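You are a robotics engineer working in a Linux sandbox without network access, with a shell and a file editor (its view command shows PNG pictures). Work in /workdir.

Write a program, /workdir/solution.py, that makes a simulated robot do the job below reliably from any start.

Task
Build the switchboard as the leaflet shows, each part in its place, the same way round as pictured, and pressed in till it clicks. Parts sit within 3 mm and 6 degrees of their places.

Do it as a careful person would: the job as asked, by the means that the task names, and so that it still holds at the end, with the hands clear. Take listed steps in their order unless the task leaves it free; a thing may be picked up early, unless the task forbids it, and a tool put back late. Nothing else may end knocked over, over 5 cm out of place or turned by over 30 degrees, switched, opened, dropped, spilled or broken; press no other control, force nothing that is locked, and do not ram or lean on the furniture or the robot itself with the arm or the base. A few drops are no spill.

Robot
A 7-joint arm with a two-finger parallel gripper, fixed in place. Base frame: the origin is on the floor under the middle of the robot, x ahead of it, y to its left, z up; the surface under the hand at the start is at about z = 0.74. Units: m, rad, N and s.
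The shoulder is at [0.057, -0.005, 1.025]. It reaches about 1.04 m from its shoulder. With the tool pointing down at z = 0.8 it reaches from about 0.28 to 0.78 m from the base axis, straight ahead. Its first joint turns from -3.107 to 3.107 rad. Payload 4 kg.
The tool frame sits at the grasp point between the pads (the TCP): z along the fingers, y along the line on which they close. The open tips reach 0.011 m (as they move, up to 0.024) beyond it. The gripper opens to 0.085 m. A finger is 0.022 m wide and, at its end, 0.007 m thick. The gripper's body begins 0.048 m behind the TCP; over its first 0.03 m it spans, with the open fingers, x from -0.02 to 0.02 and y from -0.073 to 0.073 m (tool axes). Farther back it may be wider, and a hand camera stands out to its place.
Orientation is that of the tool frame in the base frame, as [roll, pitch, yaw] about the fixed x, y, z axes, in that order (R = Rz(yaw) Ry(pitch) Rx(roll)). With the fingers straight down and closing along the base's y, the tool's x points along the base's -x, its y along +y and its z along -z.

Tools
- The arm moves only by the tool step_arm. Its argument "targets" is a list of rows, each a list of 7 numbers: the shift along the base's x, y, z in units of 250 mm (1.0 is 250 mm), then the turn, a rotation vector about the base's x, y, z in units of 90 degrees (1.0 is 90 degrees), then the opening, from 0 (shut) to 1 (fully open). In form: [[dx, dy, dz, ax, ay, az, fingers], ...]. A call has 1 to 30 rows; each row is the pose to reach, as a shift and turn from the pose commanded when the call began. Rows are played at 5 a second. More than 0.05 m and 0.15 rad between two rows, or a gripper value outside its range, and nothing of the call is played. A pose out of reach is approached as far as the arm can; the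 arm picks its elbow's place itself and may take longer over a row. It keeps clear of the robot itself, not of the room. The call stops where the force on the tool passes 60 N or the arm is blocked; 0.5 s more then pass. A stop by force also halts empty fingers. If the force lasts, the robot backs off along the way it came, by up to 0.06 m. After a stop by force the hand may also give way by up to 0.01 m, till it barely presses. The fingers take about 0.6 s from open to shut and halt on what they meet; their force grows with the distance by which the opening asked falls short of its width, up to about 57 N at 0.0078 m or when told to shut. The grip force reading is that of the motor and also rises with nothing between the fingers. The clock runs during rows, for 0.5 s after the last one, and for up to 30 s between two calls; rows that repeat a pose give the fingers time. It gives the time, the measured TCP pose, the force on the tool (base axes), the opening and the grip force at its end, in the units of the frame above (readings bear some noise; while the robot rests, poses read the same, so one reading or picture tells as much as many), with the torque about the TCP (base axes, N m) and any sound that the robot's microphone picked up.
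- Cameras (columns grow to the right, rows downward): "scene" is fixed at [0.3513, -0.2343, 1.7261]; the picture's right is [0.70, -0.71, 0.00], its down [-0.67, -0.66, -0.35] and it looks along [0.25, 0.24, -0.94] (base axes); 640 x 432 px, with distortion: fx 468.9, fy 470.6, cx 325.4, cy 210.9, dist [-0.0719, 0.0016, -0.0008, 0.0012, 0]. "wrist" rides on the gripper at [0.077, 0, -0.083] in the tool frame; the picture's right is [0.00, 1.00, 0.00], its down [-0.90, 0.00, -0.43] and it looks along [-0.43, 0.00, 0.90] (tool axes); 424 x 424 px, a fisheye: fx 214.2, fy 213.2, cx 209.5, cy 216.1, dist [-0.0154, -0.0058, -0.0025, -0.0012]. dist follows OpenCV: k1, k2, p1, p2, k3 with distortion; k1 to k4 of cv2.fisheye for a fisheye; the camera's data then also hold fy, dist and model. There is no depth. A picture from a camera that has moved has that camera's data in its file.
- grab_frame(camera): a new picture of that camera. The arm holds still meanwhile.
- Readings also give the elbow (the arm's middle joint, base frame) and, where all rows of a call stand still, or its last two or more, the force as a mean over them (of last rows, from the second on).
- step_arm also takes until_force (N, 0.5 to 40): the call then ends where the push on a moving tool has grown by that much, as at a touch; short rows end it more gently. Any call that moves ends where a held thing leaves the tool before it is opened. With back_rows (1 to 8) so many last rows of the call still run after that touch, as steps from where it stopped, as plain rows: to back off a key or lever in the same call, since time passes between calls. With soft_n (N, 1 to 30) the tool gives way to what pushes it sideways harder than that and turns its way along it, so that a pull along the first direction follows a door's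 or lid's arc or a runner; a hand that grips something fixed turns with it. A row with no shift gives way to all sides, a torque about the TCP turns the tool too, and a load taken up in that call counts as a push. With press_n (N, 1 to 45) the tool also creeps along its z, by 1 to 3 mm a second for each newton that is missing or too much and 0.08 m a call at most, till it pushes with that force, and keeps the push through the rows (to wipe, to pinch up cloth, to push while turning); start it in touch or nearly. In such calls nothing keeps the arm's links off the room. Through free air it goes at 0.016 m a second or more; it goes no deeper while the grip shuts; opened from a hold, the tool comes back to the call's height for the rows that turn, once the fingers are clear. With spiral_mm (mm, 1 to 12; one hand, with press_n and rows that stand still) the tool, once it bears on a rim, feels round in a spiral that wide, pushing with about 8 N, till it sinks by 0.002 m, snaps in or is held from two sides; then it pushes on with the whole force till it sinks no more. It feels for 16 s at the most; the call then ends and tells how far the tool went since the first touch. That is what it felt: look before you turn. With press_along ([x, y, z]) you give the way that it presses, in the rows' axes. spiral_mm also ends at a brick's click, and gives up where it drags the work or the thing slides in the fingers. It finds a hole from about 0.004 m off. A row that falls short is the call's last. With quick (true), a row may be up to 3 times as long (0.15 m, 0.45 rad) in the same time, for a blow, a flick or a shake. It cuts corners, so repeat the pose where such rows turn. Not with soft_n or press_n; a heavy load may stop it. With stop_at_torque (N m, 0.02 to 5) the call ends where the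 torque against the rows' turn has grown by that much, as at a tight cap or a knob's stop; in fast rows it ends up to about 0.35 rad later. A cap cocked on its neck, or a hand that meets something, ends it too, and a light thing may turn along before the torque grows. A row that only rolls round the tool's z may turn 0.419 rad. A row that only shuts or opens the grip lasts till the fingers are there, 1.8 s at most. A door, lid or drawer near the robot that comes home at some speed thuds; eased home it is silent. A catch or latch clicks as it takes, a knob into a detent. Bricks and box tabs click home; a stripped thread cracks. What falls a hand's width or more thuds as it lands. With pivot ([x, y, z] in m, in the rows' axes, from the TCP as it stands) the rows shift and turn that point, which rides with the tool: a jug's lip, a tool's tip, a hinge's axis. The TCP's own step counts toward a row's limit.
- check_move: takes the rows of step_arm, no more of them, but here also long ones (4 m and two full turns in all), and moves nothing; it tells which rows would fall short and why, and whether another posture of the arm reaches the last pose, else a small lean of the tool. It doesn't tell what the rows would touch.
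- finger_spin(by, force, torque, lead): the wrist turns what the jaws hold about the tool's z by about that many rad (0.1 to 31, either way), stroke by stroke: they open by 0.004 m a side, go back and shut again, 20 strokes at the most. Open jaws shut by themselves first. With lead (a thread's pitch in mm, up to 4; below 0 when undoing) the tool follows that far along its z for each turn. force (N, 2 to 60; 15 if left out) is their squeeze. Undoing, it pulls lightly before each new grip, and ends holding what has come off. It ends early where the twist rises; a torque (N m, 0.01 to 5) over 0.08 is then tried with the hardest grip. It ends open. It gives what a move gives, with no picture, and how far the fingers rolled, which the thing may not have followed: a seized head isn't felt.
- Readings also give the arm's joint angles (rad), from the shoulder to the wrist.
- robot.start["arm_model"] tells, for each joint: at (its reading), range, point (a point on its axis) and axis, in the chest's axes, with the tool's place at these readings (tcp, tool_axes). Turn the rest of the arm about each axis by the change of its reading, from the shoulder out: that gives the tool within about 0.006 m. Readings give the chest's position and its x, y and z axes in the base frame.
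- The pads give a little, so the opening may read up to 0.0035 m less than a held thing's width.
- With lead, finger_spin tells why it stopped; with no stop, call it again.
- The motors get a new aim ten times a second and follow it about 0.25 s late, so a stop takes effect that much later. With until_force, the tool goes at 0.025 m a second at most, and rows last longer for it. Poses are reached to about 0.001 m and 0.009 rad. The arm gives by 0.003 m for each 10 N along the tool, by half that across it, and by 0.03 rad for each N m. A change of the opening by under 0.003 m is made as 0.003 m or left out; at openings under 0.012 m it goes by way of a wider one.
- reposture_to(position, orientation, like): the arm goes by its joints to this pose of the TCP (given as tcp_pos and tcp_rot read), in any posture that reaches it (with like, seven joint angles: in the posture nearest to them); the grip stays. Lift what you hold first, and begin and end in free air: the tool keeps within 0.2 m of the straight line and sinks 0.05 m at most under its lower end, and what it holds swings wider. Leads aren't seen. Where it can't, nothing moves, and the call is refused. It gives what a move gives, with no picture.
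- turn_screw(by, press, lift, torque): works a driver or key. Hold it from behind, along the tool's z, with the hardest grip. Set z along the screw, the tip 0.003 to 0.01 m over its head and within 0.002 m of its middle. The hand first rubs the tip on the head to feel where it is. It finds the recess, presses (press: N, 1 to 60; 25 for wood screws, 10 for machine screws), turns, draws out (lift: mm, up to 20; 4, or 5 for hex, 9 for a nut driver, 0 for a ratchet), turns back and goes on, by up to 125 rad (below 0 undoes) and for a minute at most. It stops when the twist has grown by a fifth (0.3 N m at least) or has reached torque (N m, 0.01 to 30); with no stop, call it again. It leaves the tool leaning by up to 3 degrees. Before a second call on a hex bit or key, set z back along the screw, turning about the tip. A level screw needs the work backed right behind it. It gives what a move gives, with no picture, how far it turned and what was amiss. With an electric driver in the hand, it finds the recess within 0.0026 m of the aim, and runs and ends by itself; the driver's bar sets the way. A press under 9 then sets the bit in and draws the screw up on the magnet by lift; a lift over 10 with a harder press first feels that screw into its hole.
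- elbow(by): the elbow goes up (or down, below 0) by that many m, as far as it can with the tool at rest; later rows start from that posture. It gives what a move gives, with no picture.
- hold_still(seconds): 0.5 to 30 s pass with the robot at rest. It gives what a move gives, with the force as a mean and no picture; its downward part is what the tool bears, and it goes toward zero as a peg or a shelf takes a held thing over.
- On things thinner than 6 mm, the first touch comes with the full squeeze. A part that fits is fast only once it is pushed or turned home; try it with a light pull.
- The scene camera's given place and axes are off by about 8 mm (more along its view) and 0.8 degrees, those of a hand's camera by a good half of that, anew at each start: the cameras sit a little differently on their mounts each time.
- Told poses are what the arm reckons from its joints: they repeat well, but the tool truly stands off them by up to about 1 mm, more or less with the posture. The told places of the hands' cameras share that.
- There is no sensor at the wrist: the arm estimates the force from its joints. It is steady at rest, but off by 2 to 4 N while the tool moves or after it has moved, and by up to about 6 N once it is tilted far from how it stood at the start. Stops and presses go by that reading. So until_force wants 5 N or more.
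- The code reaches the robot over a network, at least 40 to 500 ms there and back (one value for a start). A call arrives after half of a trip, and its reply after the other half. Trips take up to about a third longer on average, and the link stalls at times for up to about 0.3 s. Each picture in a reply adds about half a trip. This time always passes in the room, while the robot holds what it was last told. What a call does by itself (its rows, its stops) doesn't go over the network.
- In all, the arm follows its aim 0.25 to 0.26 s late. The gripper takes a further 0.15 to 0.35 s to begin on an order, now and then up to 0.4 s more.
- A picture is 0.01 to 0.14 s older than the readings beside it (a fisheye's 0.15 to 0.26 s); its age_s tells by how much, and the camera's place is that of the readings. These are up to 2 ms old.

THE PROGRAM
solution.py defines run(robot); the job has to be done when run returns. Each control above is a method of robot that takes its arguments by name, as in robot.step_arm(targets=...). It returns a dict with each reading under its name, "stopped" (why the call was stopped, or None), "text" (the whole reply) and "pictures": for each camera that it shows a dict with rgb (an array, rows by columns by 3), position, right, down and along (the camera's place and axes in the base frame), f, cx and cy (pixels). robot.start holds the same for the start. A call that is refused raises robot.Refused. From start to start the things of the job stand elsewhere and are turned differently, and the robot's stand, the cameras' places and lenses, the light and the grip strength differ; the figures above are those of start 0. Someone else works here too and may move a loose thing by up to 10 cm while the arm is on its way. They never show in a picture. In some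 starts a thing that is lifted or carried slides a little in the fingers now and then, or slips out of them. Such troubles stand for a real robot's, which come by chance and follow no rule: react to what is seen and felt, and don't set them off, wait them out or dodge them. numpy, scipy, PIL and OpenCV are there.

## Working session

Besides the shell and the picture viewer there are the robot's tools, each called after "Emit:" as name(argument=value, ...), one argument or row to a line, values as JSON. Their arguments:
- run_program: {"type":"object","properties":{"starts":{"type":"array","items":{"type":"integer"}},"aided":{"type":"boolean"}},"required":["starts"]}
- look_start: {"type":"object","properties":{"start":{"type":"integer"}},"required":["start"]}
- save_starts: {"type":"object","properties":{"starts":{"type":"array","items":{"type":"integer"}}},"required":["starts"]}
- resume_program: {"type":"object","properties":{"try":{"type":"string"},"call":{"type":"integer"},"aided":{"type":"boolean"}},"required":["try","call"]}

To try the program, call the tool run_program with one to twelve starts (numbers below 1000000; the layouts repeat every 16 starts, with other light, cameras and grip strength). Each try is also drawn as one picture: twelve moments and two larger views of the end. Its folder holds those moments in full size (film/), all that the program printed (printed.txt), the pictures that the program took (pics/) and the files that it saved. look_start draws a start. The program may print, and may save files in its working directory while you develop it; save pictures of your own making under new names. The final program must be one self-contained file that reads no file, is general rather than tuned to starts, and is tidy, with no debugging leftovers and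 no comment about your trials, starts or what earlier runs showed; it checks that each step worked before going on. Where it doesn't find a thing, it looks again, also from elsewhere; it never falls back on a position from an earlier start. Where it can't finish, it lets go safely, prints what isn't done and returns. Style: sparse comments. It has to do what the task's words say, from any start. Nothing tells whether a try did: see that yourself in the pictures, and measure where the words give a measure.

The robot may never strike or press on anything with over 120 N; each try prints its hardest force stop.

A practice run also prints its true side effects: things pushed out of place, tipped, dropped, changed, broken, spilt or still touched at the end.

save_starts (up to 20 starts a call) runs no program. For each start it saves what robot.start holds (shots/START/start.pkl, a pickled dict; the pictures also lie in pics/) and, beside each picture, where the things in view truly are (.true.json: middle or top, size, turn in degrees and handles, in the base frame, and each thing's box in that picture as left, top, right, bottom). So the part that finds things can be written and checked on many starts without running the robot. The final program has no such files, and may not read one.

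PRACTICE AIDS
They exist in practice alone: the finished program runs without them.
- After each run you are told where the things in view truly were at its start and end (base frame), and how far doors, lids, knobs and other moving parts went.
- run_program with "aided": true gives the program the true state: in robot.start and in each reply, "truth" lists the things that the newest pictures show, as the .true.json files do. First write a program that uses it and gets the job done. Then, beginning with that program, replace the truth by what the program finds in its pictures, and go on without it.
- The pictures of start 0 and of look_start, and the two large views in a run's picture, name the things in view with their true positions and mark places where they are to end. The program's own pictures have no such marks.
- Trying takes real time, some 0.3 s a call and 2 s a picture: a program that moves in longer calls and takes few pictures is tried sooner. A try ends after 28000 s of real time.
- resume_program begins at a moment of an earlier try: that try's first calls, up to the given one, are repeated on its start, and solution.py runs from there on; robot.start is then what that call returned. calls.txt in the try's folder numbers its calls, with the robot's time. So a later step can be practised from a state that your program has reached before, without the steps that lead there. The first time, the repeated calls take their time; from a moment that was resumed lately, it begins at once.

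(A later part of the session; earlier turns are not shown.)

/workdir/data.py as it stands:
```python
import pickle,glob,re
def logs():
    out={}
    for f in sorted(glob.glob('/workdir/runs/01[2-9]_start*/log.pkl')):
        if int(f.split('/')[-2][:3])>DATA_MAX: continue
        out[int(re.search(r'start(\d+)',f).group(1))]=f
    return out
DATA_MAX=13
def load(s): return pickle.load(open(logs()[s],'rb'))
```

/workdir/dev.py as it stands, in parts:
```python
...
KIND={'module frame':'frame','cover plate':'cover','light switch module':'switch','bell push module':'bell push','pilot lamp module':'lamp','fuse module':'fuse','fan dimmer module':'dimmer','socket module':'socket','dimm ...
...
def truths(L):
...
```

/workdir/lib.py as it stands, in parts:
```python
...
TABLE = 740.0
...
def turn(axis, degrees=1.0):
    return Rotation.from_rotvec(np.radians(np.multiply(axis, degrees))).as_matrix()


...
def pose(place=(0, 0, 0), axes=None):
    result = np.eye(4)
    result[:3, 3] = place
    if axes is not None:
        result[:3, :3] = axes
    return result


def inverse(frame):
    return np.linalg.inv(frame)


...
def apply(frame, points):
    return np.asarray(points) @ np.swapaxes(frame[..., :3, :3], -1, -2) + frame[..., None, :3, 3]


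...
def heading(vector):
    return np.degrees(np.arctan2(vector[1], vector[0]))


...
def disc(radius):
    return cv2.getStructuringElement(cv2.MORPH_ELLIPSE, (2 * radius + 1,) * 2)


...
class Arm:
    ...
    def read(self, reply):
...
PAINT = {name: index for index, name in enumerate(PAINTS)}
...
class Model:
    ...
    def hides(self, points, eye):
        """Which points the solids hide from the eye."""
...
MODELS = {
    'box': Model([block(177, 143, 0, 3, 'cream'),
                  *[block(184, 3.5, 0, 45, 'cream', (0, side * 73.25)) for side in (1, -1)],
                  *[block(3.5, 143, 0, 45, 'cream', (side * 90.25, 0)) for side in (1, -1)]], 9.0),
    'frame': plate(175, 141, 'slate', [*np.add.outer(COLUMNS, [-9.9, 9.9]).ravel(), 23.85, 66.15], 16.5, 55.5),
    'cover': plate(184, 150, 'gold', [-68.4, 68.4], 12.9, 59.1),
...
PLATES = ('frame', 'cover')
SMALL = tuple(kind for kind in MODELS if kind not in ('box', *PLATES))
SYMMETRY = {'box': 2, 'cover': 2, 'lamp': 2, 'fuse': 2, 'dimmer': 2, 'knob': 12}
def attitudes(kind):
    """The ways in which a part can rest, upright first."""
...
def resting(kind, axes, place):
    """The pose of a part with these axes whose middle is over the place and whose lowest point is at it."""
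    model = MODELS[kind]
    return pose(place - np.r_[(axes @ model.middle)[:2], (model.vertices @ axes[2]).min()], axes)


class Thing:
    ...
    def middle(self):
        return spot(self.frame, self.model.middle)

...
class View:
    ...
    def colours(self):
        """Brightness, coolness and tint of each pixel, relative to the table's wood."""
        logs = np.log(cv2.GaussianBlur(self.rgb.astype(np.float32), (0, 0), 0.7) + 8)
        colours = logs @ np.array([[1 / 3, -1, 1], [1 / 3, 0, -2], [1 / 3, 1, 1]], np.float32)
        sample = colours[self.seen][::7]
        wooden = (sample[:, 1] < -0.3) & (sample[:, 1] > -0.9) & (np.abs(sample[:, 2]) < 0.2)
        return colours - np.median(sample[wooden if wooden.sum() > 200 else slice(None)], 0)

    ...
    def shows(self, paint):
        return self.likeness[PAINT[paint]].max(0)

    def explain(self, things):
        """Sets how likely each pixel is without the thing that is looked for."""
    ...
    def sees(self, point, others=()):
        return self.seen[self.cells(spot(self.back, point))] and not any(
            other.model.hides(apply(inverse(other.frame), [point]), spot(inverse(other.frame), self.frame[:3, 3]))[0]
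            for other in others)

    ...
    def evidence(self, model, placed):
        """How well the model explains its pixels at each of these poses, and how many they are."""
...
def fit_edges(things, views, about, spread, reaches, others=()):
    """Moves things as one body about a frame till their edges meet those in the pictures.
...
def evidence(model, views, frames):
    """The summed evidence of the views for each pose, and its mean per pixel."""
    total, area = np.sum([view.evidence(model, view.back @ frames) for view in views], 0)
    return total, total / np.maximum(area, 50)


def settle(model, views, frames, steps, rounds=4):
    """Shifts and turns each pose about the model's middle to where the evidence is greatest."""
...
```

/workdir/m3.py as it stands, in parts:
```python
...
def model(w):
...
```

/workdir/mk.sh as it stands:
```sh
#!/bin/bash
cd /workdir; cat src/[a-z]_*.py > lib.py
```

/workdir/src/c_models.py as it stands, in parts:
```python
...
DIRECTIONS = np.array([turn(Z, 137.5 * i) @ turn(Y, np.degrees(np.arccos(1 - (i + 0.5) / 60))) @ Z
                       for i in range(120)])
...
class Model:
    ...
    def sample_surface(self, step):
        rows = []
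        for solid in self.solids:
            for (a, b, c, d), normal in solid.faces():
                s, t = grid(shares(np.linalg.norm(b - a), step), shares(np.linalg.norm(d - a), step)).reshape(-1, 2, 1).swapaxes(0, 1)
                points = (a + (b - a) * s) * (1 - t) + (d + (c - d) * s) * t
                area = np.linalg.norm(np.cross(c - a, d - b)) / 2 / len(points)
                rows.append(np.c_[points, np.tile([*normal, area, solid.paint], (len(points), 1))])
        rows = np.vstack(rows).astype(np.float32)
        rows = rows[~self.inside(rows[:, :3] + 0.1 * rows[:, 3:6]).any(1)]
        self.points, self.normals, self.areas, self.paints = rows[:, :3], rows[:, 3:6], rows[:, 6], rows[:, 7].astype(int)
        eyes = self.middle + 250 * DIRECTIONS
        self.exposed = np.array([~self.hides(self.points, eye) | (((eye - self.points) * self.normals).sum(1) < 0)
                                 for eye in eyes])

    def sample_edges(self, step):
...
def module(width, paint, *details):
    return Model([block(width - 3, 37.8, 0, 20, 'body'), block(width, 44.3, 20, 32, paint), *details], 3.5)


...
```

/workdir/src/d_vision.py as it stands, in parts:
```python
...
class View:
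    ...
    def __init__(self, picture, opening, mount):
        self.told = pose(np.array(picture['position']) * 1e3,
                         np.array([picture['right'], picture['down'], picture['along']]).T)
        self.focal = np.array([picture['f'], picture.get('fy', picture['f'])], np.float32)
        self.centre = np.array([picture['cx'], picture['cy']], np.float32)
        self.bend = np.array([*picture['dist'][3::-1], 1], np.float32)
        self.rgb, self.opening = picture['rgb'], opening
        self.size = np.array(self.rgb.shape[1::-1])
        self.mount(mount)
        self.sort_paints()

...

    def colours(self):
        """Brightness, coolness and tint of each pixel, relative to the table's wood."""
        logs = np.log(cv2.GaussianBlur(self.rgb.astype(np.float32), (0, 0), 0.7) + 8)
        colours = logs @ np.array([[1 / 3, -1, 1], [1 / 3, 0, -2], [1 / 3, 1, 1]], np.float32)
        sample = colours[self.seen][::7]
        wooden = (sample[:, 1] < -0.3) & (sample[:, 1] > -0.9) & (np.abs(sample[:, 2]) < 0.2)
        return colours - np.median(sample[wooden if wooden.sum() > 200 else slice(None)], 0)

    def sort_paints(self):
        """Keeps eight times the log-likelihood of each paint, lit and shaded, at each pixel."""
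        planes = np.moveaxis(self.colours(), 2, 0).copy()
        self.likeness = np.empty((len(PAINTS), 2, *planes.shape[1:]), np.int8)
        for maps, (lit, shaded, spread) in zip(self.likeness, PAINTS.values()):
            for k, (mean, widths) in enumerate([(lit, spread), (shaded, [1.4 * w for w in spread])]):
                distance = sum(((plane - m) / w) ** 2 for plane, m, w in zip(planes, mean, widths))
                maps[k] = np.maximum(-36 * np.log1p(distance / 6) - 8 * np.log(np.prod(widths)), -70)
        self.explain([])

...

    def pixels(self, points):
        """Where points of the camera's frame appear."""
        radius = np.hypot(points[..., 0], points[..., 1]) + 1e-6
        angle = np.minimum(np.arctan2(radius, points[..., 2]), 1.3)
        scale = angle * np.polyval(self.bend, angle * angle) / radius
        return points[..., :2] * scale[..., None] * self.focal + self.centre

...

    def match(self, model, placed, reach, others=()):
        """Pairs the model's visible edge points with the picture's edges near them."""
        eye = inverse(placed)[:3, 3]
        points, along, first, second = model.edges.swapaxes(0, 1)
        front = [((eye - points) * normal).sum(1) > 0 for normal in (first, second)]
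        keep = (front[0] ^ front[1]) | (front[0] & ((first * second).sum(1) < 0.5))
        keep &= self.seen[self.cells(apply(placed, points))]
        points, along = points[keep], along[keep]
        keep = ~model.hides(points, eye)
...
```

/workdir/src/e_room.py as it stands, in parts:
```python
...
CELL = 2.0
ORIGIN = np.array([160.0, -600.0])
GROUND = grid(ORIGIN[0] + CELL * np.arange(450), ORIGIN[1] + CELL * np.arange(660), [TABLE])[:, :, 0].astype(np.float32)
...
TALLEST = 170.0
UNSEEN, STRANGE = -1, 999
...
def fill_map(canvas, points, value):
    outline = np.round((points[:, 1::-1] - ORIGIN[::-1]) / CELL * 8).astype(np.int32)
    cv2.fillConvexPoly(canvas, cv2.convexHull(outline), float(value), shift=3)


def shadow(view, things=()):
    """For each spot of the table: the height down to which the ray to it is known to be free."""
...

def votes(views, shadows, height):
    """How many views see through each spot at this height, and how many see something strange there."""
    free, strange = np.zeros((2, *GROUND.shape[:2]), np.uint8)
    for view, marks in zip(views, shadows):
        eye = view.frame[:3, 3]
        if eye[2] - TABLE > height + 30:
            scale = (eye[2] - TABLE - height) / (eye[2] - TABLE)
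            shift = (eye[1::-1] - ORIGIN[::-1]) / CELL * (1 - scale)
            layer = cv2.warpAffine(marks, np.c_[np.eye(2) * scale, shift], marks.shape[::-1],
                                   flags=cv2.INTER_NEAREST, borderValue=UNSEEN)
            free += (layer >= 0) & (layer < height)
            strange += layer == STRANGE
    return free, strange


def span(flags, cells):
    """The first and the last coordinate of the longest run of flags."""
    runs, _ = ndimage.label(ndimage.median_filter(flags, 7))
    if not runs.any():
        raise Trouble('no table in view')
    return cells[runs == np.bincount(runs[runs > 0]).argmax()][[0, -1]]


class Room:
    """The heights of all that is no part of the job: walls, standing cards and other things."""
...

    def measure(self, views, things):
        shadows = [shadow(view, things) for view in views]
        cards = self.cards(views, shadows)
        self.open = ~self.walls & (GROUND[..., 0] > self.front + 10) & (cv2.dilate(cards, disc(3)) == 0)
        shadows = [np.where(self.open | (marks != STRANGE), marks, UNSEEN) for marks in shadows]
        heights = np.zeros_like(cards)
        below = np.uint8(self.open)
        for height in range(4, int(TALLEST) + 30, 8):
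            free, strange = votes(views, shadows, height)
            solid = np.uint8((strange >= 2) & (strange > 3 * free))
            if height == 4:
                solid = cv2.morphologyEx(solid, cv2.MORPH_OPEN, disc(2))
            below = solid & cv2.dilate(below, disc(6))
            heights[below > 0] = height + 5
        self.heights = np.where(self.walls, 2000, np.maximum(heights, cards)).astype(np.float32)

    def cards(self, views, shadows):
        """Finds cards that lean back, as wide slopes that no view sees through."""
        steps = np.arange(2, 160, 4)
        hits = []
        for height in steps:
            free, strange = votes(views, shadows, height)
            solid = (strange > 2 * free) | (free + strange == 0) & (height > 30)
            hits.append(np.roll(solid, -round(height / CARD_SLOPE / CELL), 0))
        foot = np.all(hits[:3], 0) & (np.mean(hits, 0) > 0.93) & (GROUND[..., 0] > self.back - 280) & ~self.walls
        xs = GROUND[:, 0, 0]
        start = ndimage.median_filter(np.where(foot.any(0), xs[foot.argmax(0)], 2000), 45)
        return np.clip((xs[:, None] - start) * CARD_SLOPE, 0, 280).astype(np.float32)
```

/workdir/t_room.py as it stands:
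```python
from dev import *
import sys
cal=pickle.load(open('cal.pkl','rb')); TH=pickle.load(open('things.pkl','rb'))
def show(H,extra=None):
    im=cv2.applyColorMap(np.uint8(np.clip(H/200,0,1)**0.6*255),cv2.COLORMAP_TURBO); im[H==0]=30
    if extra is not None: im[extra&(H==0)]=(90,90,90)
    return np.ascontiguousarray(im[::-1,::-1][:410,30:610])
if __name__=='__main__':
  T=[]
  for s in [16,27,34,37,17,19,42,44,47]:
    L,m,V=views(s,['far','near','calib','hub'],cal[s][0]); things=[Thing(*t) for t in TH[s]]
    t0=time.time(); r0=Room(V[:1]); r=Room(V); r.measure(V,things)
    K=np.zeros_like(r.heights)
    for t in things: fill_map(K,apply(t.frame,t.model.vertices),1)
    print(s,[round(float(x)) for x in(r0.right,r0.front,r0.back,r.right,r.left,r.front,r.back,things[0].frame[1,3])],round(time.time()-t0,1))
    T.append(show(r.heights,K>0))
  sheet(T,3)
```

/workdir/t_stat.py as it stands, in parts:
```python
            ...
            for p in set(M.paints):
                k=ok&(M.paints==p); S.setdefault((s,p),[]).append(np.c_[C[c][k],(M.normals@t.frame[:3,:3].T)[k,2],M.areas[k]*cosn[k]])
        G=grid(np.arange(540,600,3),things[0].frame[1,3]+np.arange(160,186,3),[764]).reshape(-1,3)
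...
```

View /workdir/v/a.png

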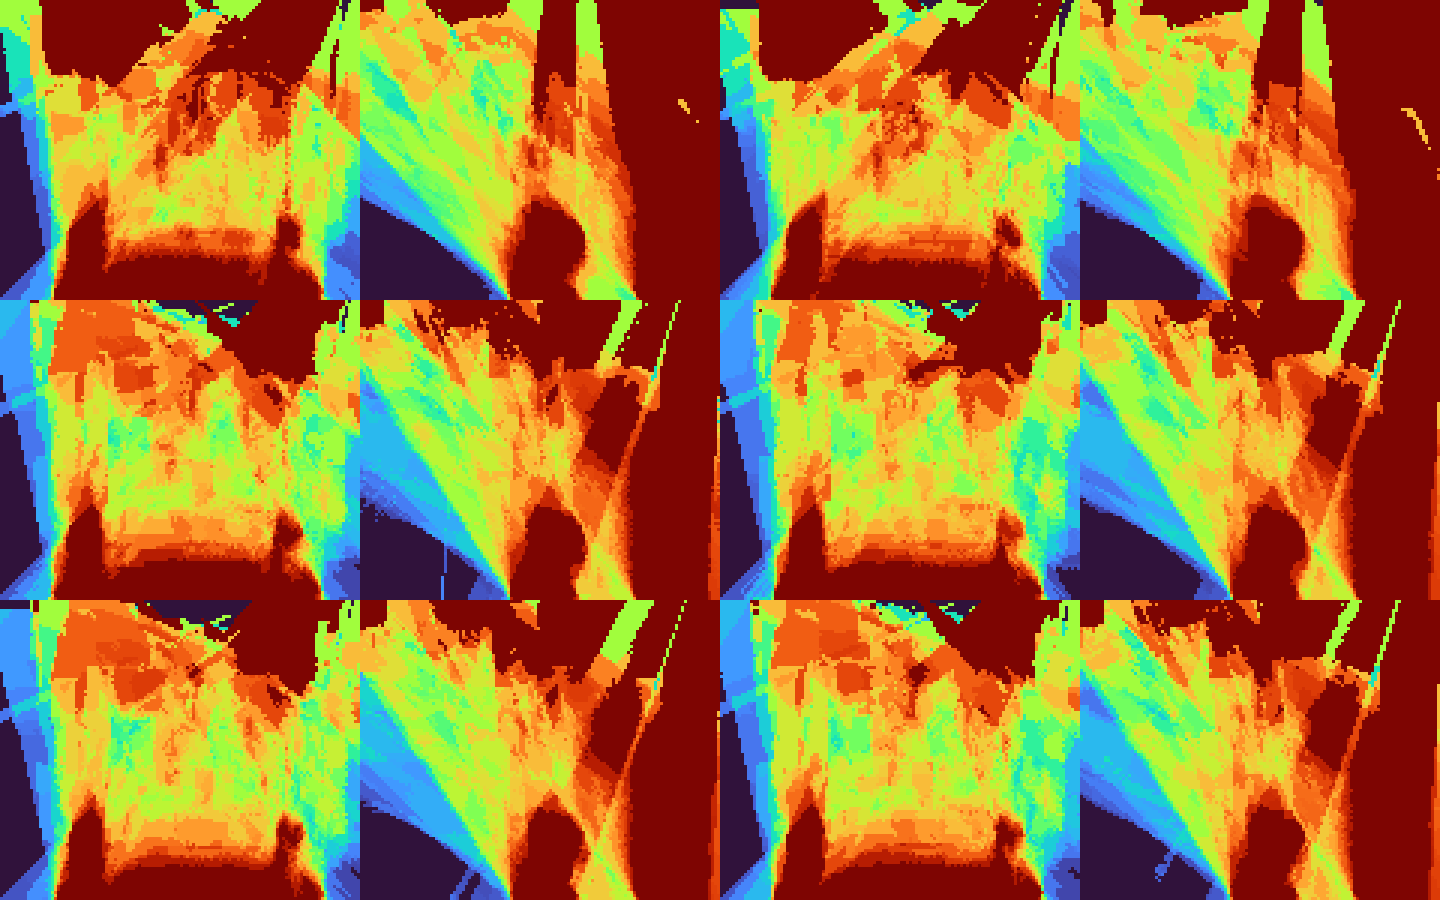

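```bash
cd /workdir && python - <<'E'
s=open('/workdir/src/e_room.py').read()
a=s.index("def votes"); b=s.index("def span")
s=s[:a]+'''def cross_section(view, marks, height, flags=0):
    """Marks on the table, moved up along the view's rays to this height."""
    eye = view.frame[:3, 3]
    scale = max(1 - height / (eye[2] - TABLE), 0.01)
    shift = (eye[1::-1] - ORIGIN[::-1]) / CELL * (1 - scale)
    return cv2.warpAffine(marks, np.c_[np.eye(2) * scale, shift], marks.shape[::-1],
                          flags=cv2.INTER_NEAREST | flags, borderValue=UNSEEN)


def votes(views, shadows, height):
    """How many views see through each spot at this height, and how many see something strange there."""
    free, strange = np.zeros((2, *GROUND.shape[:2]), np.uint8)
    for view, marks in zip(views, shadows):
        layer = cross_section(view, marks, height)
        free += (layer >= 0) & (layer < height)
        strange += layer == STRANGE
    return free, strange


'''+s[b:]
a=s.index("    def measure"); b=s.index("    def cards")
s=s[:a]+'''    def measure(self, views, things):
        shadows = [shadow(view, things) for view in views]
        cards = self.cards(views, shadows)
        wide = cv2.dilate(cards, disc(3))
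        self.open = ~self.walls & (GROUND[..., 0] > self.front + 10) & (wide == 0)
        for view, marks in zip(views, shadows):
            covered = [cross_section(view, wide, height, cv2.WARP_INVERSE_MAP) > height for height in range(10, 260, 10)]
            marks[(marks == STRANGE) & (~self.open | np.any(covered, 0))] = UNSEEN
        heights = np.zeros_like(cards)
        solid = np.uint8(self.open)
        for height in range(4, int(TALLEST), 8):
            free, strange = votes(views, shadows, height)
            solid = cv2.morphologyEx(solid & (strange >= 2) & (strange > 3 * free), cv2.MORPH_OPEN, disc(1))
            heights[solid > 0] = height + 6
        # Thin or shiny things hardly show, so whatever is broad counts as tall.
        broad = cv2.erode(cv2.morphologyEx(np.uint8(heights > 20), cv2.MORPH_CLOSE, disc(3)), disc(6))
        heights[cv2.dilate(broad, np.ones((9, 1), np.uint8)) > 0] = TALLEST
        self.heights = np.where(self.walls, 2000, np.maximum(heights, cards)).astype(np.float32)

'''+s[b:]
open('/workdir/src/e_room.py','w').write(s)
E
./mk.sh && python t_room.py >/dev/null
```

```text
(no output)
```

View /workdir/v/a.png

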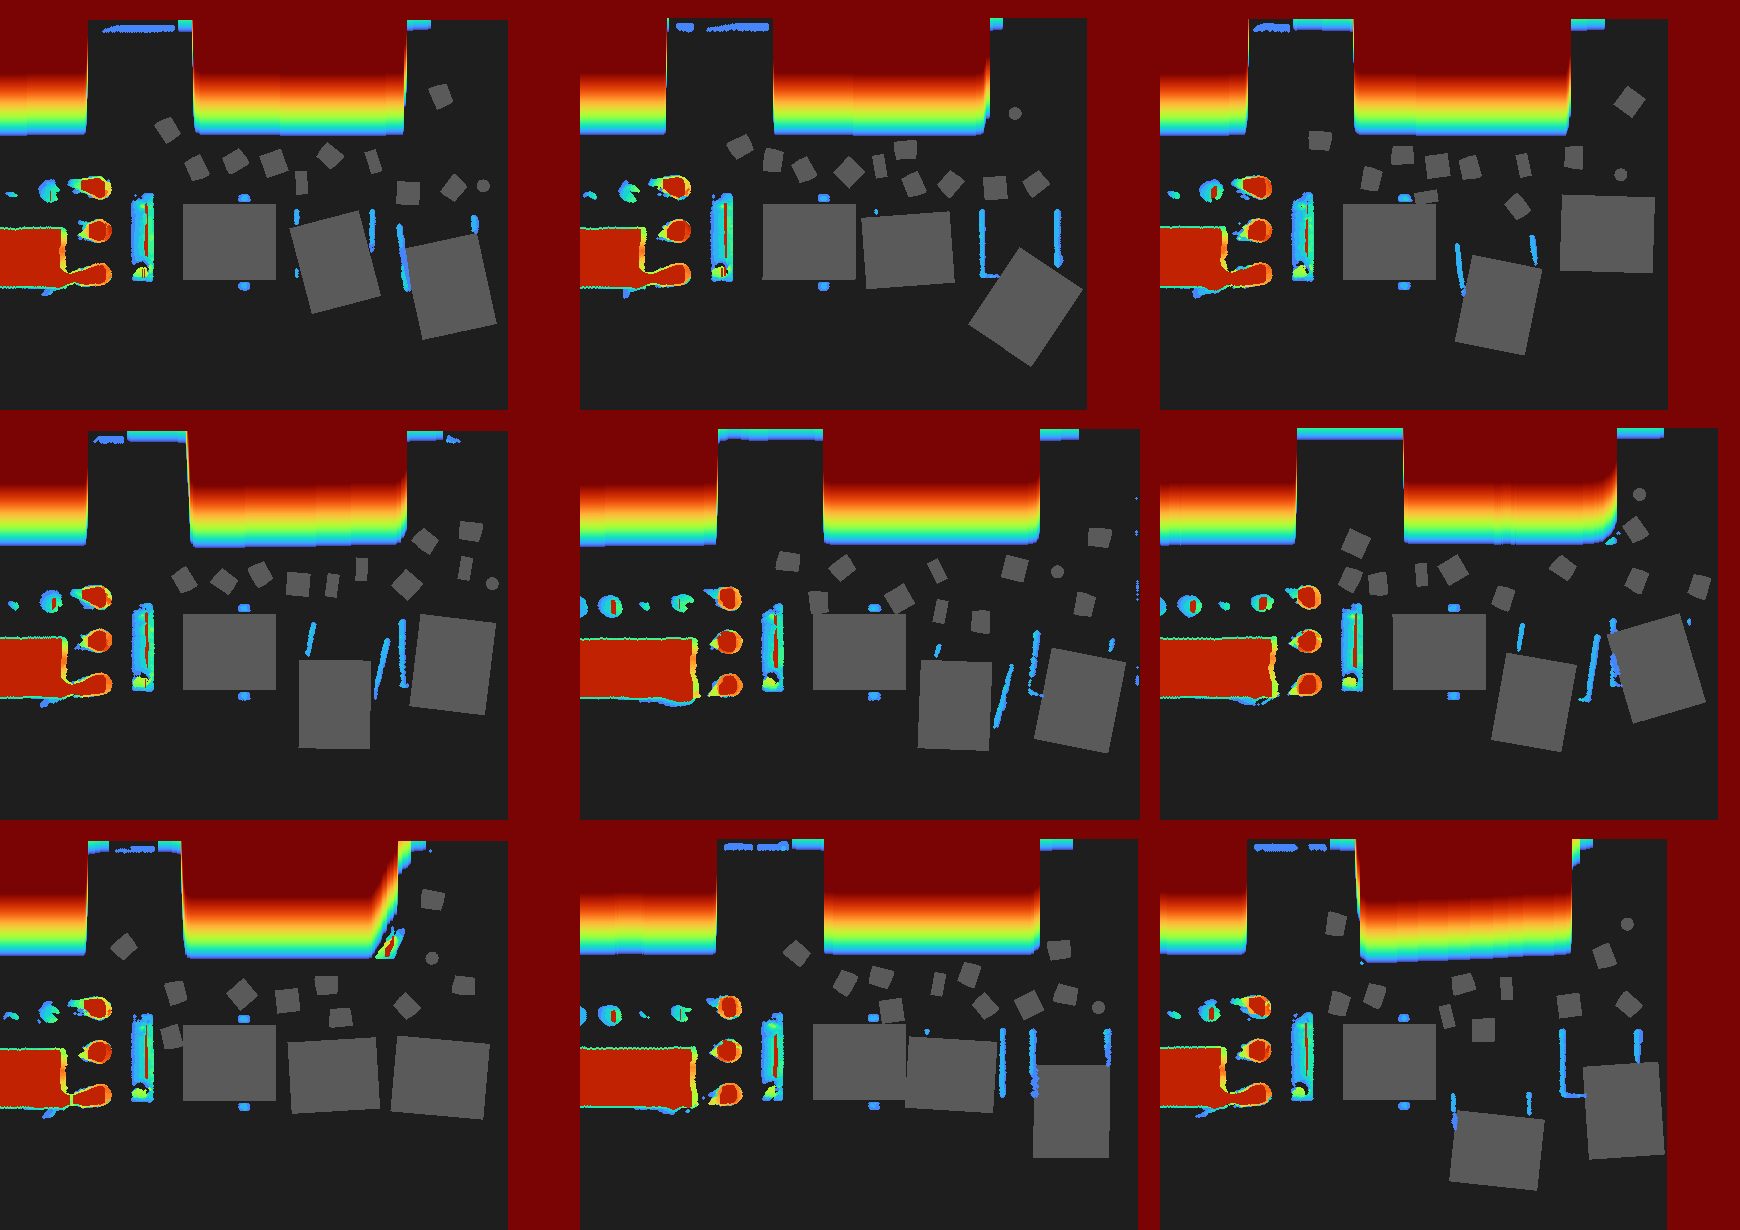

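```bash
cd /workdir && python - <<'E'
s=open('/workdir/src/e_room.py').read()
s=s.replace('''        shadows = [shadow(view, things) for view in views]
        cards = self.cards(views, shadows)
        wide = cv2.dilate(cards, disc(3))
        self.open = ~self.walls & (GROUND[..., 0] > self.front + 10) & (wide == 0)
''','''        shadows = [shadow(view, things) for view in views]
        wide = cv2.dilate(self.cards, disc(3))
''')
s=s.replace("heights = np.zeros_like(cards)","heights = np.zeros_like(wide)").replace("np.maximum(heights, cards)","np.maximum(heights, self.cards)")
s=s.replace('''        self.open = ~self.walls & (GROUND[..., 0] > self.front + 10)
        self.heights = np.where(self.walls, 2000, np.where(self.open, TALLEST, 0)).astype(np.float32)
''','''        self.cards = self.find_cards(views, shadows)
        self.open = ~self.walls & (GROUND[..., 0] > self.front + 10) & (cv2.dilate(self.cards, disc(3)) == 0)
        self.heights = np.where(self.walls, 2000, TALLEST).astype(np.float32)
''').replace("def cards(","def find_cards(")
s=s.replace('''        broad = cv2.erode(cv2.morphologyEx(np.uint8(heights > 20), cv2.MORPH_CLOSE, disc(3)), disc(6))
        heights[cv2.dilate(broad, np.ones((9, 1), np.uint8)) > 0] = TALLEST
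''','''        heights[cv2.erode(np.uint8(ndimage.binary_fill_holes(heights > 0)), disc(7)) > 0] = TALLEST
''')
open('/workdir/src/e_room.py','w').write(s)
E
cat > src/f_search.py <<'E'


# ---------------------------------------------------------------- finding the parts

def surface(things):
    """The heights of these things over the table."""
    heights = np.zeros(GROUND.shape[:2], np.float32)
    solids = [apply(thing.frame, np.vstack([solid.lower, solid.upper])) for thing in things
              for solid in thing.model.solids if not solid.thin]
    for points in sorted(solids, key=lambda points: points[:, 2].max()):
        fill_map(heights, points, points[:, 2].max() - TABLE)
    return heights


def seeds(kinds, views, floor, area):
    """Spots of the floor where paints of these kinds show and nothing known explains them."""
    paints = sorted({solid.paint for kind in kinds for solid in MODELS[kind].solids})
    points = (GROUND + np.multiply.outer(floor + 12, Z))[::2, ::2].astype(np.float32)
    hits, looks = np.zeros((2, *points.shape[:2]), np.float32)
    for view in views:
        cells = view.cells(apply(view.back.astype(np.float32), points))
        hits += (view.seen & (view.likeness[paints].max((0, 1)) > view.usual + 5))[cells]
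        looks += view.seen[cells]
    size = 2.0 if kinds[0] in SMALL else 12.0
    share = ndimage.gaussian_filter(hits / np.maximum(looks, 1) * area[::2, ::2], size)
    peaks = (share == ndimage.maximum_filter(share, int(2.5 * size))) & (share > 0.2)
    return points[peaks][np.argsort(-share[peaks])] - 12 * Z


def best_views(views, point, others=(), count=4):
    views = [view for view in views if view.sees(point, others)]
    return sorted(views, key=lambda view: np.linalg.norm(view.frame[:3, 3] - point))[:count]


def polish(thing, views, others, level=False):
    """Fits the thing to the pictures' edges and tells how well it then matches."""
    spread = [4, 4, 0.5, 0.7, 0.7, 6] if level else [4, 4, 3, 4, 4, 6]
    motion, _, share = fit_edges([thing], views, pose(thing.middle), spread, (4, 3, 2, 1.5), others)
    thing.frame = motion @ thing.frame
    choices = np.array([thing.frame @ pose(axes=turn(Z, angle)) for angle in (0, 180, 90)[:3 if thing.kind == 'dimmer' else 2]])
    totals, means = evidence(thing.model, views, choices)
    thing.frame = choices[totals.argmax()]
    return min(share, means.max() + 0.15)


def identify(kinds, views, place):
    """The kind and pose that explain the pictures best at this place."""
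    level = place[2] < TABLE + 2
    trials = []
    for kind in kinds:
        frames = np.array([resting(kind, turn(Z, yaw) @ axes, place) for axes in attitudes(kind) for yaw in range(0, 360, 20)])
        totals = evidence(MODELS[kind], views[:3], frames)[0].reshape(-1, 18)
        picks = [18 * row + column for row in np.argsort(-totals.max(1))[:4]
                 for column in np.argsort(-totals[row])[:2 if kind in SMALL else 6]]
        trials.append((totals.max(), kind, frames[picks]))
    results = []
    for _, kind, frames in sorted(trials, key=lambda trial: -trial[0])[:4]:
        reach = 6 if kind in SMALL else 12
        frames, totals = settle(MODELS[kind], views[:3], frames, [reach, reach, 0, 0, 0, 10], 2)
        frames, totals = settle(MODELS[kind], views, frames[np.argsort(-totals)[:3]],
                                [2, 2, 0, 0, 0, 4] if level and kind not in PLATES else [3, 3, 4, 4, 4, 4])
        results.append((totals.max(), Thing(kind, frames[totals.argmax()])))
    return max(results, key=lambda result: result[0])[1]


def discover(kinds, views, known, floor, area):
    """New things of these kinds in the area, the best matches first."""
    for view in views:
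        view.explain(known)
    screens = [thing for thing in known if thing.kind == 'box']
    found = []
    for place in seeds(kinds, views, floor, area)[:60 if kinds[0] in SMALL else 4]:
        near = best_views(views, place + 12 * Z, screens)
        if near and all(np.linalg.norm((place - thing.middle)[:2]) > 22 for _, thing in found):
            thing = identify(kinds, near, place)
            match = polish(thing, near, screens, level=place[2] < TABLE + 2 and thing.kind not in PLATES)
            if match > 0.3:
                found.append((match, thing))
    things = []
    for match, thing in sorted(found, key=lambda entry: -entry[0]):
        if all(np.linalg.norm(thing.middle - other.middle) > 20 for other in things):
            thing.match = match
            things.append(thing)
    return things
E
./mk.sh
cat > t_find.py <<'E'
from dev import *
import sys
cal=pickle.load(open('cal.pkl','rb'))
for s in ([int(a) for a in sys.argv[1:]] or data.logs()):
    L,m,V=views(s,['far','near','calib','hub'],cal[s][0]); TR=truths(L)
    t0=time.time(); r=Room(V); flat=np.zeros_like(r.heights)
    area=r.open&(GROUND[...,1]<500)&(GROUND[...,0]<930)
    B=discover(['box'],V,[],flat,area); t1=time.time()
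    known=[Thing('box',cal[s][1])]; out=[]
    for k in PLATES:
        F=discover([k],V,known,flat+8,area); out+=F; known+=F[:1]
    t2=time.time()
    out+=discover(SMALL,V,known,flat,area&(surface(known)==0))
    msg=[]; hit=set()
    for t in out:
        d=[np.linalg.norm(np.array(u['centre'])*1e3-t.middle) for u in TR]; i=int(np.argmin(d)); u=TR[i]
        tilt=np.degrees(np.arccos(t.frame[2,2]))
        ok=d[i]<4 and KIND[u['name']]==t.kind and abs(tilt-u['tilt'])<4
        if ok and u['tilt']<45 and t.kind!='knob':
            ok=abs((heading(t.frame[:,0])-u['yaw']+45)%(360/SYMMETRY.get(t.kind,1))-45)<4
        if ok: hit.add(i); msg.append(f'{t.match:.2f}'[2:])
        else: msg.append(f'[{t.kind} {t.middle.round()} {t.match:.2f} tilt {tilt:.0f} yaw {heading(t.frame[:,0]):.0f}'+(f' ~{u["name"]} {d[i]:.0f} {u["tilt"]} {u["yaw"]}]' if d[i]<30 else ']'))
    print(s,f't {t1-t0:.0f} {t2-t1:.0f} {time.time()-t2:.0f} box',[(round(float(b.match),2),round(float(np.linalg.norm(b.middle-known[0].middle)))) for b in B],' '.join(msg),'MISS',[(u['name'],u['centre']) for i,u in enumerate(TR) if i not in hit],flush=True)
E
python t_find.py 16 42 17 19
```

```text
16 t 1 2 32 box [(0.87, 0)] 84 75 80 78 75 72 71 69 [socket [732. 111. 758.] 0.66 tilt 1 yaw -161 ~socket module 2 0 -71.0] 57 57 46 [dimmer [ 187. -284.  762.] 0.39 tilt 81 yaw 91] [switch [192. 417. 757.] 0.39 tilt 180 yaw 1] [socket [183. 299. 762.] 0.36 tilt 86 yaw -179] [socket [182. 385. 762.] 0.32 tilt 86 yaw -3] MISS [('socket module', [0.732, 0.111, 0.756]), ('dimmer knob', [0.687, -0.307, 0.747])]
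42 t 1 2 26 box [(0.92, 1)] 85 79 85 78 77 76 76 71 71 70 65 52 [socket [ 180. -216.  761.] 0.44 tilt 81 yaw 90] [socket [806. 508. 761.] 0.40 tilt 81 yaw 91] 37 [socket [181. 402. 762.] 0.35 tilt 81 yaw -93] [dimmer [186. 354. 762.] 0.32 tilt 86 yaw 7] [socket [ 180. -194.  761.] 0.30 tilt 81 yaw -90] MISS []
17 t 2 2 30 box [(0.87, 0)] 70 77 73 71 70 70 69 68 67 62 59 [dimmer [681.  20. 763.] 0.54 tilt 1 yaw 121 ~socket module 7 0 -150.0] [dimmer [ 189. -132.  762.] 0.53 tilt 81 yaw 90] [switch [184. 362. 751.] 0.43 tilt 86 yaw 2] 35 [socket [ 183. -302.  762.] 0.34 tilt 86 yaw -178] [switch [667. 453. 751.] 0.33 tilt 86 yaw -85] [socket [179. 256. 762.] 0.31 tilt 86 yaw -1] [socket [553. 444. 756.] 0.31 tilt 1 yaw -90] MISS [('socket module', [0.681, 0.019, 0.756])]
19 t 2 2 32 box [(0.97, 0)] 91 87 85 85 84 83 82 79 77 77 68 66 [switch [179. -92. 757.] 0.60 tilt 0 yaw 2] [switch [185. 365. 751.] 0.49 tilt 86 yaw 2] [socket [185. 237. 761.] 0.42 tilt 81 yaw -105] [switch [666. 452. 751.] 0.36 tilt 86 yaw 116] [switch [806. 400. 762.] 0.36 tilt 80 yaw -78] [dimmer [ 187. -281.  762.] 0.34 tilt 81 yaw 94] [switch [809. 433. 761.] 0.33 tilt 81 yaw -58] MISS [('dimmer knob', [0.888, -0.301, 0.747])]
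```

```bash
cd /workdir && cat > t_ill.py <<'E'
from dev import *
cal=pickle.load(open('cal.pkl','rb')); TH=pickle.load(open('things.pkl','rb'))
rows=[]
for s in list(data.logs())[::2]:
    L,m,V=views(s,['far','near','calib'],cal[s][0]); things=[Thing(*t) for t in TH[s]]
    for v in V:
        C=v.colours(); w=np.float32(v.seen&(v.shows('wood')>np.maximum(v.shows('birch'),v.shows('any'))-8))
        loc=[cv2.GaussianBlur(w*C[...,k],(0,0),20)/(cv2.GaussianBlur(w,(0,0),20)+0.02) for k in(0,1)]
        for t in things[1:]:
            M=t.model; P=v.back@t.frame; eye=inverse(P)[:3,3]; pts=apply(P,M.points); c=v.cells(pts)
            d=eye-M.points; cosn=(d*M.normals).sum(1)/np.linalg.norm(d,axis=1)
            ok=(cosn>0.4)&v.seen[c]&~M.hides(M.points,eye)&(np.linalg.norm(pts,axis=1)<380)&((M.normals@t.frame[:3,:3].T)[:,2]>0.5)
            for p in set(M.paints):
                k=ok&(M.paints==p)
                if k.sum()>20: rows.append([p,np.median(C[c][k,0]),np.median(loc[0][c][k]),np.median(loc[1][c][k])])
R=np.array(rows)
for n,p in PAINT.items():
    A=R[R[:,0]==p]
    if len(A)>20:
        for cols in ([2],[2,3]):
            B=np.c_[A[:,cols],np.ones(len(A))]; x=np.linalg.lstsq(B,A[:,1],rcond=None)[0]; print(n,len(A),x,A[:,1].std().round(2),(A[:,1]-B@x).std().round(2),end=' | ')
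        print()
print({k:(len(m.points),len(m.edges)) for k,m in MODELS.items()})
E
python t_ill.py; python -m cProfile -s tottime t_find.py 16 | head -24 | cut -c1-150
```

```text
white 333 [0.79 0.98] 0.15 0.1 | white 333 [0.68 0.44 0.97] 0.15 0.1 | 
grey 67 [0.99 0.51] 0.16 0.09 | grey 67 [0.93 0.22 0.5 ] 0.16 0.09 | 
body 337 [0.96 0.1 ] 0.18 0.1 | body 337 [0.85 0.46 0.08] 0.18 0.09 | 
black 73 [ 1.36 -0.21] 0.22 0.11 | black 73 [ 1.05  1.11 -0.25] 0.22 0.09 | 
blue 57 [1.07 0.3 ] 0.21 0.1 | blue 57 [0.74 1.37 0.24] 0.21 0.07 | 
red 64 [1.11 0.1 ] 0.2 0.12 | red 64 [0.8  1.13 0.06] 0.2 0.1 | 
gold 45 [0.97 0.51] 0.22 0.19 | gold 45 [-0.29  2.83  0.31] 0.22 0.12 | 
slate 76 [0.78 0.37] 0.16 0.09 | slate 76 [0.62 0.83 0.23] 0.16 0.07 | 
{'box': (1524, 598), 'frame': (1170, 1584), 'cover': (1114, 1180), 'switch': (481, 556), 'bell push': (481, 556), 'lamp': (477, 564), 'fuse': (482, 540), 'dimmer': (807, 708), 'socket': (762, 620), 'knob': (217, 400)}
16 t 1 3 35 box [(0.87, 0)] 84 75 80 78 75 72 71 69 [socket [732. 111. 758.] 0.66 tilt 1 yaw -161 ~socket module 2 0 -71.0] 57 57 46 [dimmer [ 187. -2
         5935552 function calls (5919354 primitive calls) in 40.474 seconds

   Ordered by: internal time

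   ncalls  tottime  percall  cumtime  percall filename:lineno(function)
    41412    9.749    0.000   31.021    0.001 lib.py:571(evidence)
    52962    8.829    0.000   10.231    0.000 lib.py:559(pixels)
   261779    6.225    0.000    6.225    0.000 {method 'reduce' of 'numpy.ufunc' objects}
    53522    2.814    0.000    2.925    0.000 lib.py:50(apply)
    86045    1.982    0.000    1.982    0.000 _methods.py:98(_clip)
    52962    1.108    0.000    1.393    0.000 _polynomial_impl.py:711(polyval)
     1016    0.708    0.001    2.731    0.003 lib.py:584(match)
     3727    0.569    0.000    1.031    0.000 lib.py:401(hides)
    59231    0.539    0.000    0.539    0.000 lib.py:26(turn)
     2940    0.499    0.000    0.499    0.000 {remap}
   200206    0.499    0.000    0.499    0.000 {method 'astype' of 'numpy.ndarray' objects}
    50458    0.434    0.000    0.600    0.000 _index_tricks_impl.py:344(__getitem__)
     9756    0.432    0.000    0.432    0.000 {method 'reduceat' of 'numpy.ufunc' objects}
      494    0.355    0.001   27.662    0.056 lib.py:617(climb)
    43652    0.331    0.000   12.446    0.000 lib.py:566(cells)
    12448    0.219    0.000   31.454    0.003 lib.py:679(evidence)
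    52980    0.212    0.000    0.251    0.000 numeric.py:98(zeros_like)
       41    0.190    0.005    0.406    0.010 lib.py:751(votes)
```

```bash
cd /workdir && python - <<'E'
s=open('/workdir/src/d_vision.py').read()
a=s.index("    def colours"); b=s.index("    def sort_paints")
s=s[:a]+'''    def colours(self):
        """Brightness, coolness and tint of each pixel, relative to the table's wood around it."""
        logs = np.log(cv2.GaussianBlur(self.rgb.astype(np.float32), (0, 0), 0.7) + 8)
        colours = logs @ np.array([[1 / 3, -1, 1], [1 / 3, 0, -2], [1 / 3, 1, 1]], np.float32)
        wooden = self.seen & (np.abs(colours[..., 1] + 0.6) < 0.3) & (np.abs(colours[..., 2]) < 0.2)
        colours -= np.median(colours[wooden if wooden.sum() > 1000 else self.seen][::5], 0)
        wooden = np.float32(self.seen & (np.abs(colours[..., 1]) < 0.25) & (np.abs(colours[..., 2]) < 0.08))
        light, share = (cv2.GaussianBlur(layer, (0, 0), 20) for layer in (colours[..., 0] * wooden, wooden))
        colours[..., 0] -= 0.9 * light / (share + 0.03)
        return colours

'''+s[b:]
s=s.replace('''        self.bend = np.array([*picture['dist'][3::-1], 1], np.float32)
''','''        angles = np.linspace(0.01, 1.3, 40)
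        stretch = angles * np.polyval([*picture['dist'][3::-1], 1], angles ** 2) / np.sin(angles)
        self.stretch = np.polyfit(np.cos(angles), stretch, 5).astype(np.float32)
''')
a=s.index("    def pixels"); b=s.index("    def match")
s=s[:a]+'''    def project(self, x, y, z):
        """Columns and rows at which points of the camera's frame appear, and one over their distances."""
        nearness = 1 / np.sqrt(x * x + y * y + z * z)
        cosine = z * nearness
        scale = self.stretch[0] * cosine
        for factor in self.stretch[1:-1]:
            scale += factor
            scale *= cosine
        scale = (scale + self.stretch[-1]) * nearness
        return x * scale * self.focal[0] + self.centre[0], y * scale * self.focal[1] + self.centre[1], nearness

    def pixels(self, points):
        return np.stack(self.project(*np.moveaxis(points, -1, 0))[:2], -1)

    def cells(self, points):
        columns, rows, _ = self.project(*np.moveaxis(points, -1, 0))
        return self.cell(rows, 1), self.cell(columns, 0)

    def cell(self, coordinates, axis):
        return np.clip(coordinates + 0.5, 0, float(self.size[axis] - 1)).astype(np.int32)

    def evidence(self, model, placed):
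        """How well the model explains its pixels at each of these poses, and how many they are."""
        placed = placed.astype(np.float32)
        eyes = -np.einsum('hab,ha->hb', placed[:, :3, :3], placed[:, :3, 3])
        areas = np.maximum(eyes @ model.normals.T - model.depths, 0) * model.exposed[((eyes - model.middle) @ DIRECTIONS.T).argmax(1)]
        used = np.nonzero(areas.any(0))[0]
        points = model.points[used].T
        columns, rows, nearness = self.project(*(placed[:, k, :3] @ points + placed[:, k, 3:] for k in range(3)))
        cells = self.cell(rows, 1) * int(self.size[0]) + self.cell(columns, 0)
        weights = areas[:, used] * self.seen.take(cells) * nearness * nearness * nearness * self.focal[0] ** 2
        shaded = self.frame[2, :3].astype(np.float32) @ placed[:, :3, :3] @ model.normals[used].T < 0.5
        odds = self.likeness.take((2 * model.paints[used] + shaded) * self.seen.size + cells) - self.usual.take(cells).astype(np.float32)
        return np.einsum('hn,hn->h', weights, np.clip(odds, -24, 24)) / 24, weights.sum(1)

'''+s[b:]
open('/workdir/src/d_vision.py','w').write(s)
s=open('/workdir/src/c_models.py').read()
s=s.replace('''        self.points, self.normals, self.areas, self.paints = rows[:, :3], rows[:, 3:6], rows[:, 6], rows[:, 7].astype(int)
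        eyes = self.middle + 250 * DIRECTIONS
        self.exposed = np.array([~self.hides(self.points, eye) | (((eye - self.points) * self.normals).sum(1) < 0)
                                 for eye in eyes])
''','''        self.points, self.normals, self.paints = rows[:, :3], rows[:, 3:6], rows[:, 7].astype(np.int32)
        self.depths = (self.points * self.normals).sum(1)
        self.exposed = rows[:, 6] * np.array([~self.hides(self.points, eye) | (self.normals @ eye < self.depths)
                                              for eye in self.middle + 250 * DIRECTIONS])
''')
s=s.replace("*details], 3.5)","*details], 4.0)")
open('/workdir/src/c_models.py','w').write(s)
s=open('/workdir/t_stat.py').read()
s=s.replace("M.areas[k]*cosn[k]","cosn[k]")
open('/workdir/t_stat.py','w').write(s)
E
./mk.sh; python t_stat.py | tail -22
```

```text
wood   top   [0.03 0.03 0.02] sd [0.06 0.07 0.03] between [0.   0.01 0.  ] 111547
birch  top   [ 0.33  0.08 -0.13] sd [0.1  0.09 0.05] between [0.01 0.02 0.01] 17373
white  top   [ 1.02  0.55 -0.03] sd [0.11 0.04 0.02] between [0.03 0.01 0.  ] 31613
white  side  [ 0.41  0.48 -0.01] sd [0.32 0.08 0.03] between [0.06 0.01 0.  ] 13399
grey   top   [ 0.54  0.6  -0.01] sd [0.1  0.04 0.02] between [0.04 0.01 0.  ] 8337
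grey   side  [0.1  0.55 0.01] sd [0.27 0.08 0.03] between [0.08 0.02 0.01] 3097
body   top   [0.07 0.61 0.  ] sd [0.09 0.07 0.03] between [0.02 0.01 0.  ] 25915
body   side  [-0.52  0.42  0.03] sd [0.25 0.18 0.04] between [0.04 0.03 0.01] 21910
black  top   [-0.25  0.56 -0.02] sd [0.25 0.12 0.04] between [0.06 0.02 0.01] 6124
black  side  [-0.78  0.34  0.02] sd [0.24 0.18 0.04] between [0.06 0.07 0.02] 3209
blue   top   [0.26 1.4  0.1 ] sd [0.13 0.31 0.07] between [0.05 0.06 0.02] 3485
blue   side  [-0.24  1.23  0.19] sd [0.28 0.37 0.09] between [0.14 0.22 0.03] 2138
red    top   [ 0.05 -0.56  0.92] sd [0.08 0.18 0.15] between [0.02 0.05 0.04] 4515
red    side  [-0.53 -0.71  0.67] sd [0.32 0.45 0.31] between [0.11 0.22 0.13] 2714
orange top   [-0.05 -0.7   0.65] sd [0.26 0.2  0.1 ] between [0.12 0.14 0.04] 878
orange side  [-0.45 -0.88  0.5 ] sd [0.23 0.25 0.14] between [0.2  0.16 0.1 ] 934
gold   top   [ 0.56 -0.16 -0.36] sd [0.1  0.1  0.08] between [0.03 0.01 0.01] 14451
gold   side  [-0.08 -0.24 -0.35] sd [0.25 0.1  0.07] between [0.08 0.04 0.03] 1948
slate  top   [ 0.34  0.64 -0.01] sd [0.15 0.05 0.02] between [0.04 0.01 0.  ] 35495
slate  side  [-0.42  0.52  0.01] sd [0.27 0.1  0.04] between [0.08 0.03 0.01] 6525
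cream  top   [ 0.73  0.43 -0.09] sd [0.23 0.04 0.03] between [0.02 0.01 0.  ] 50702
cream  side  [ 0.26  0.34 -0.12] sd [0.3  0.06 0.03] between [0.04 0.01 0.  ] 26498
```

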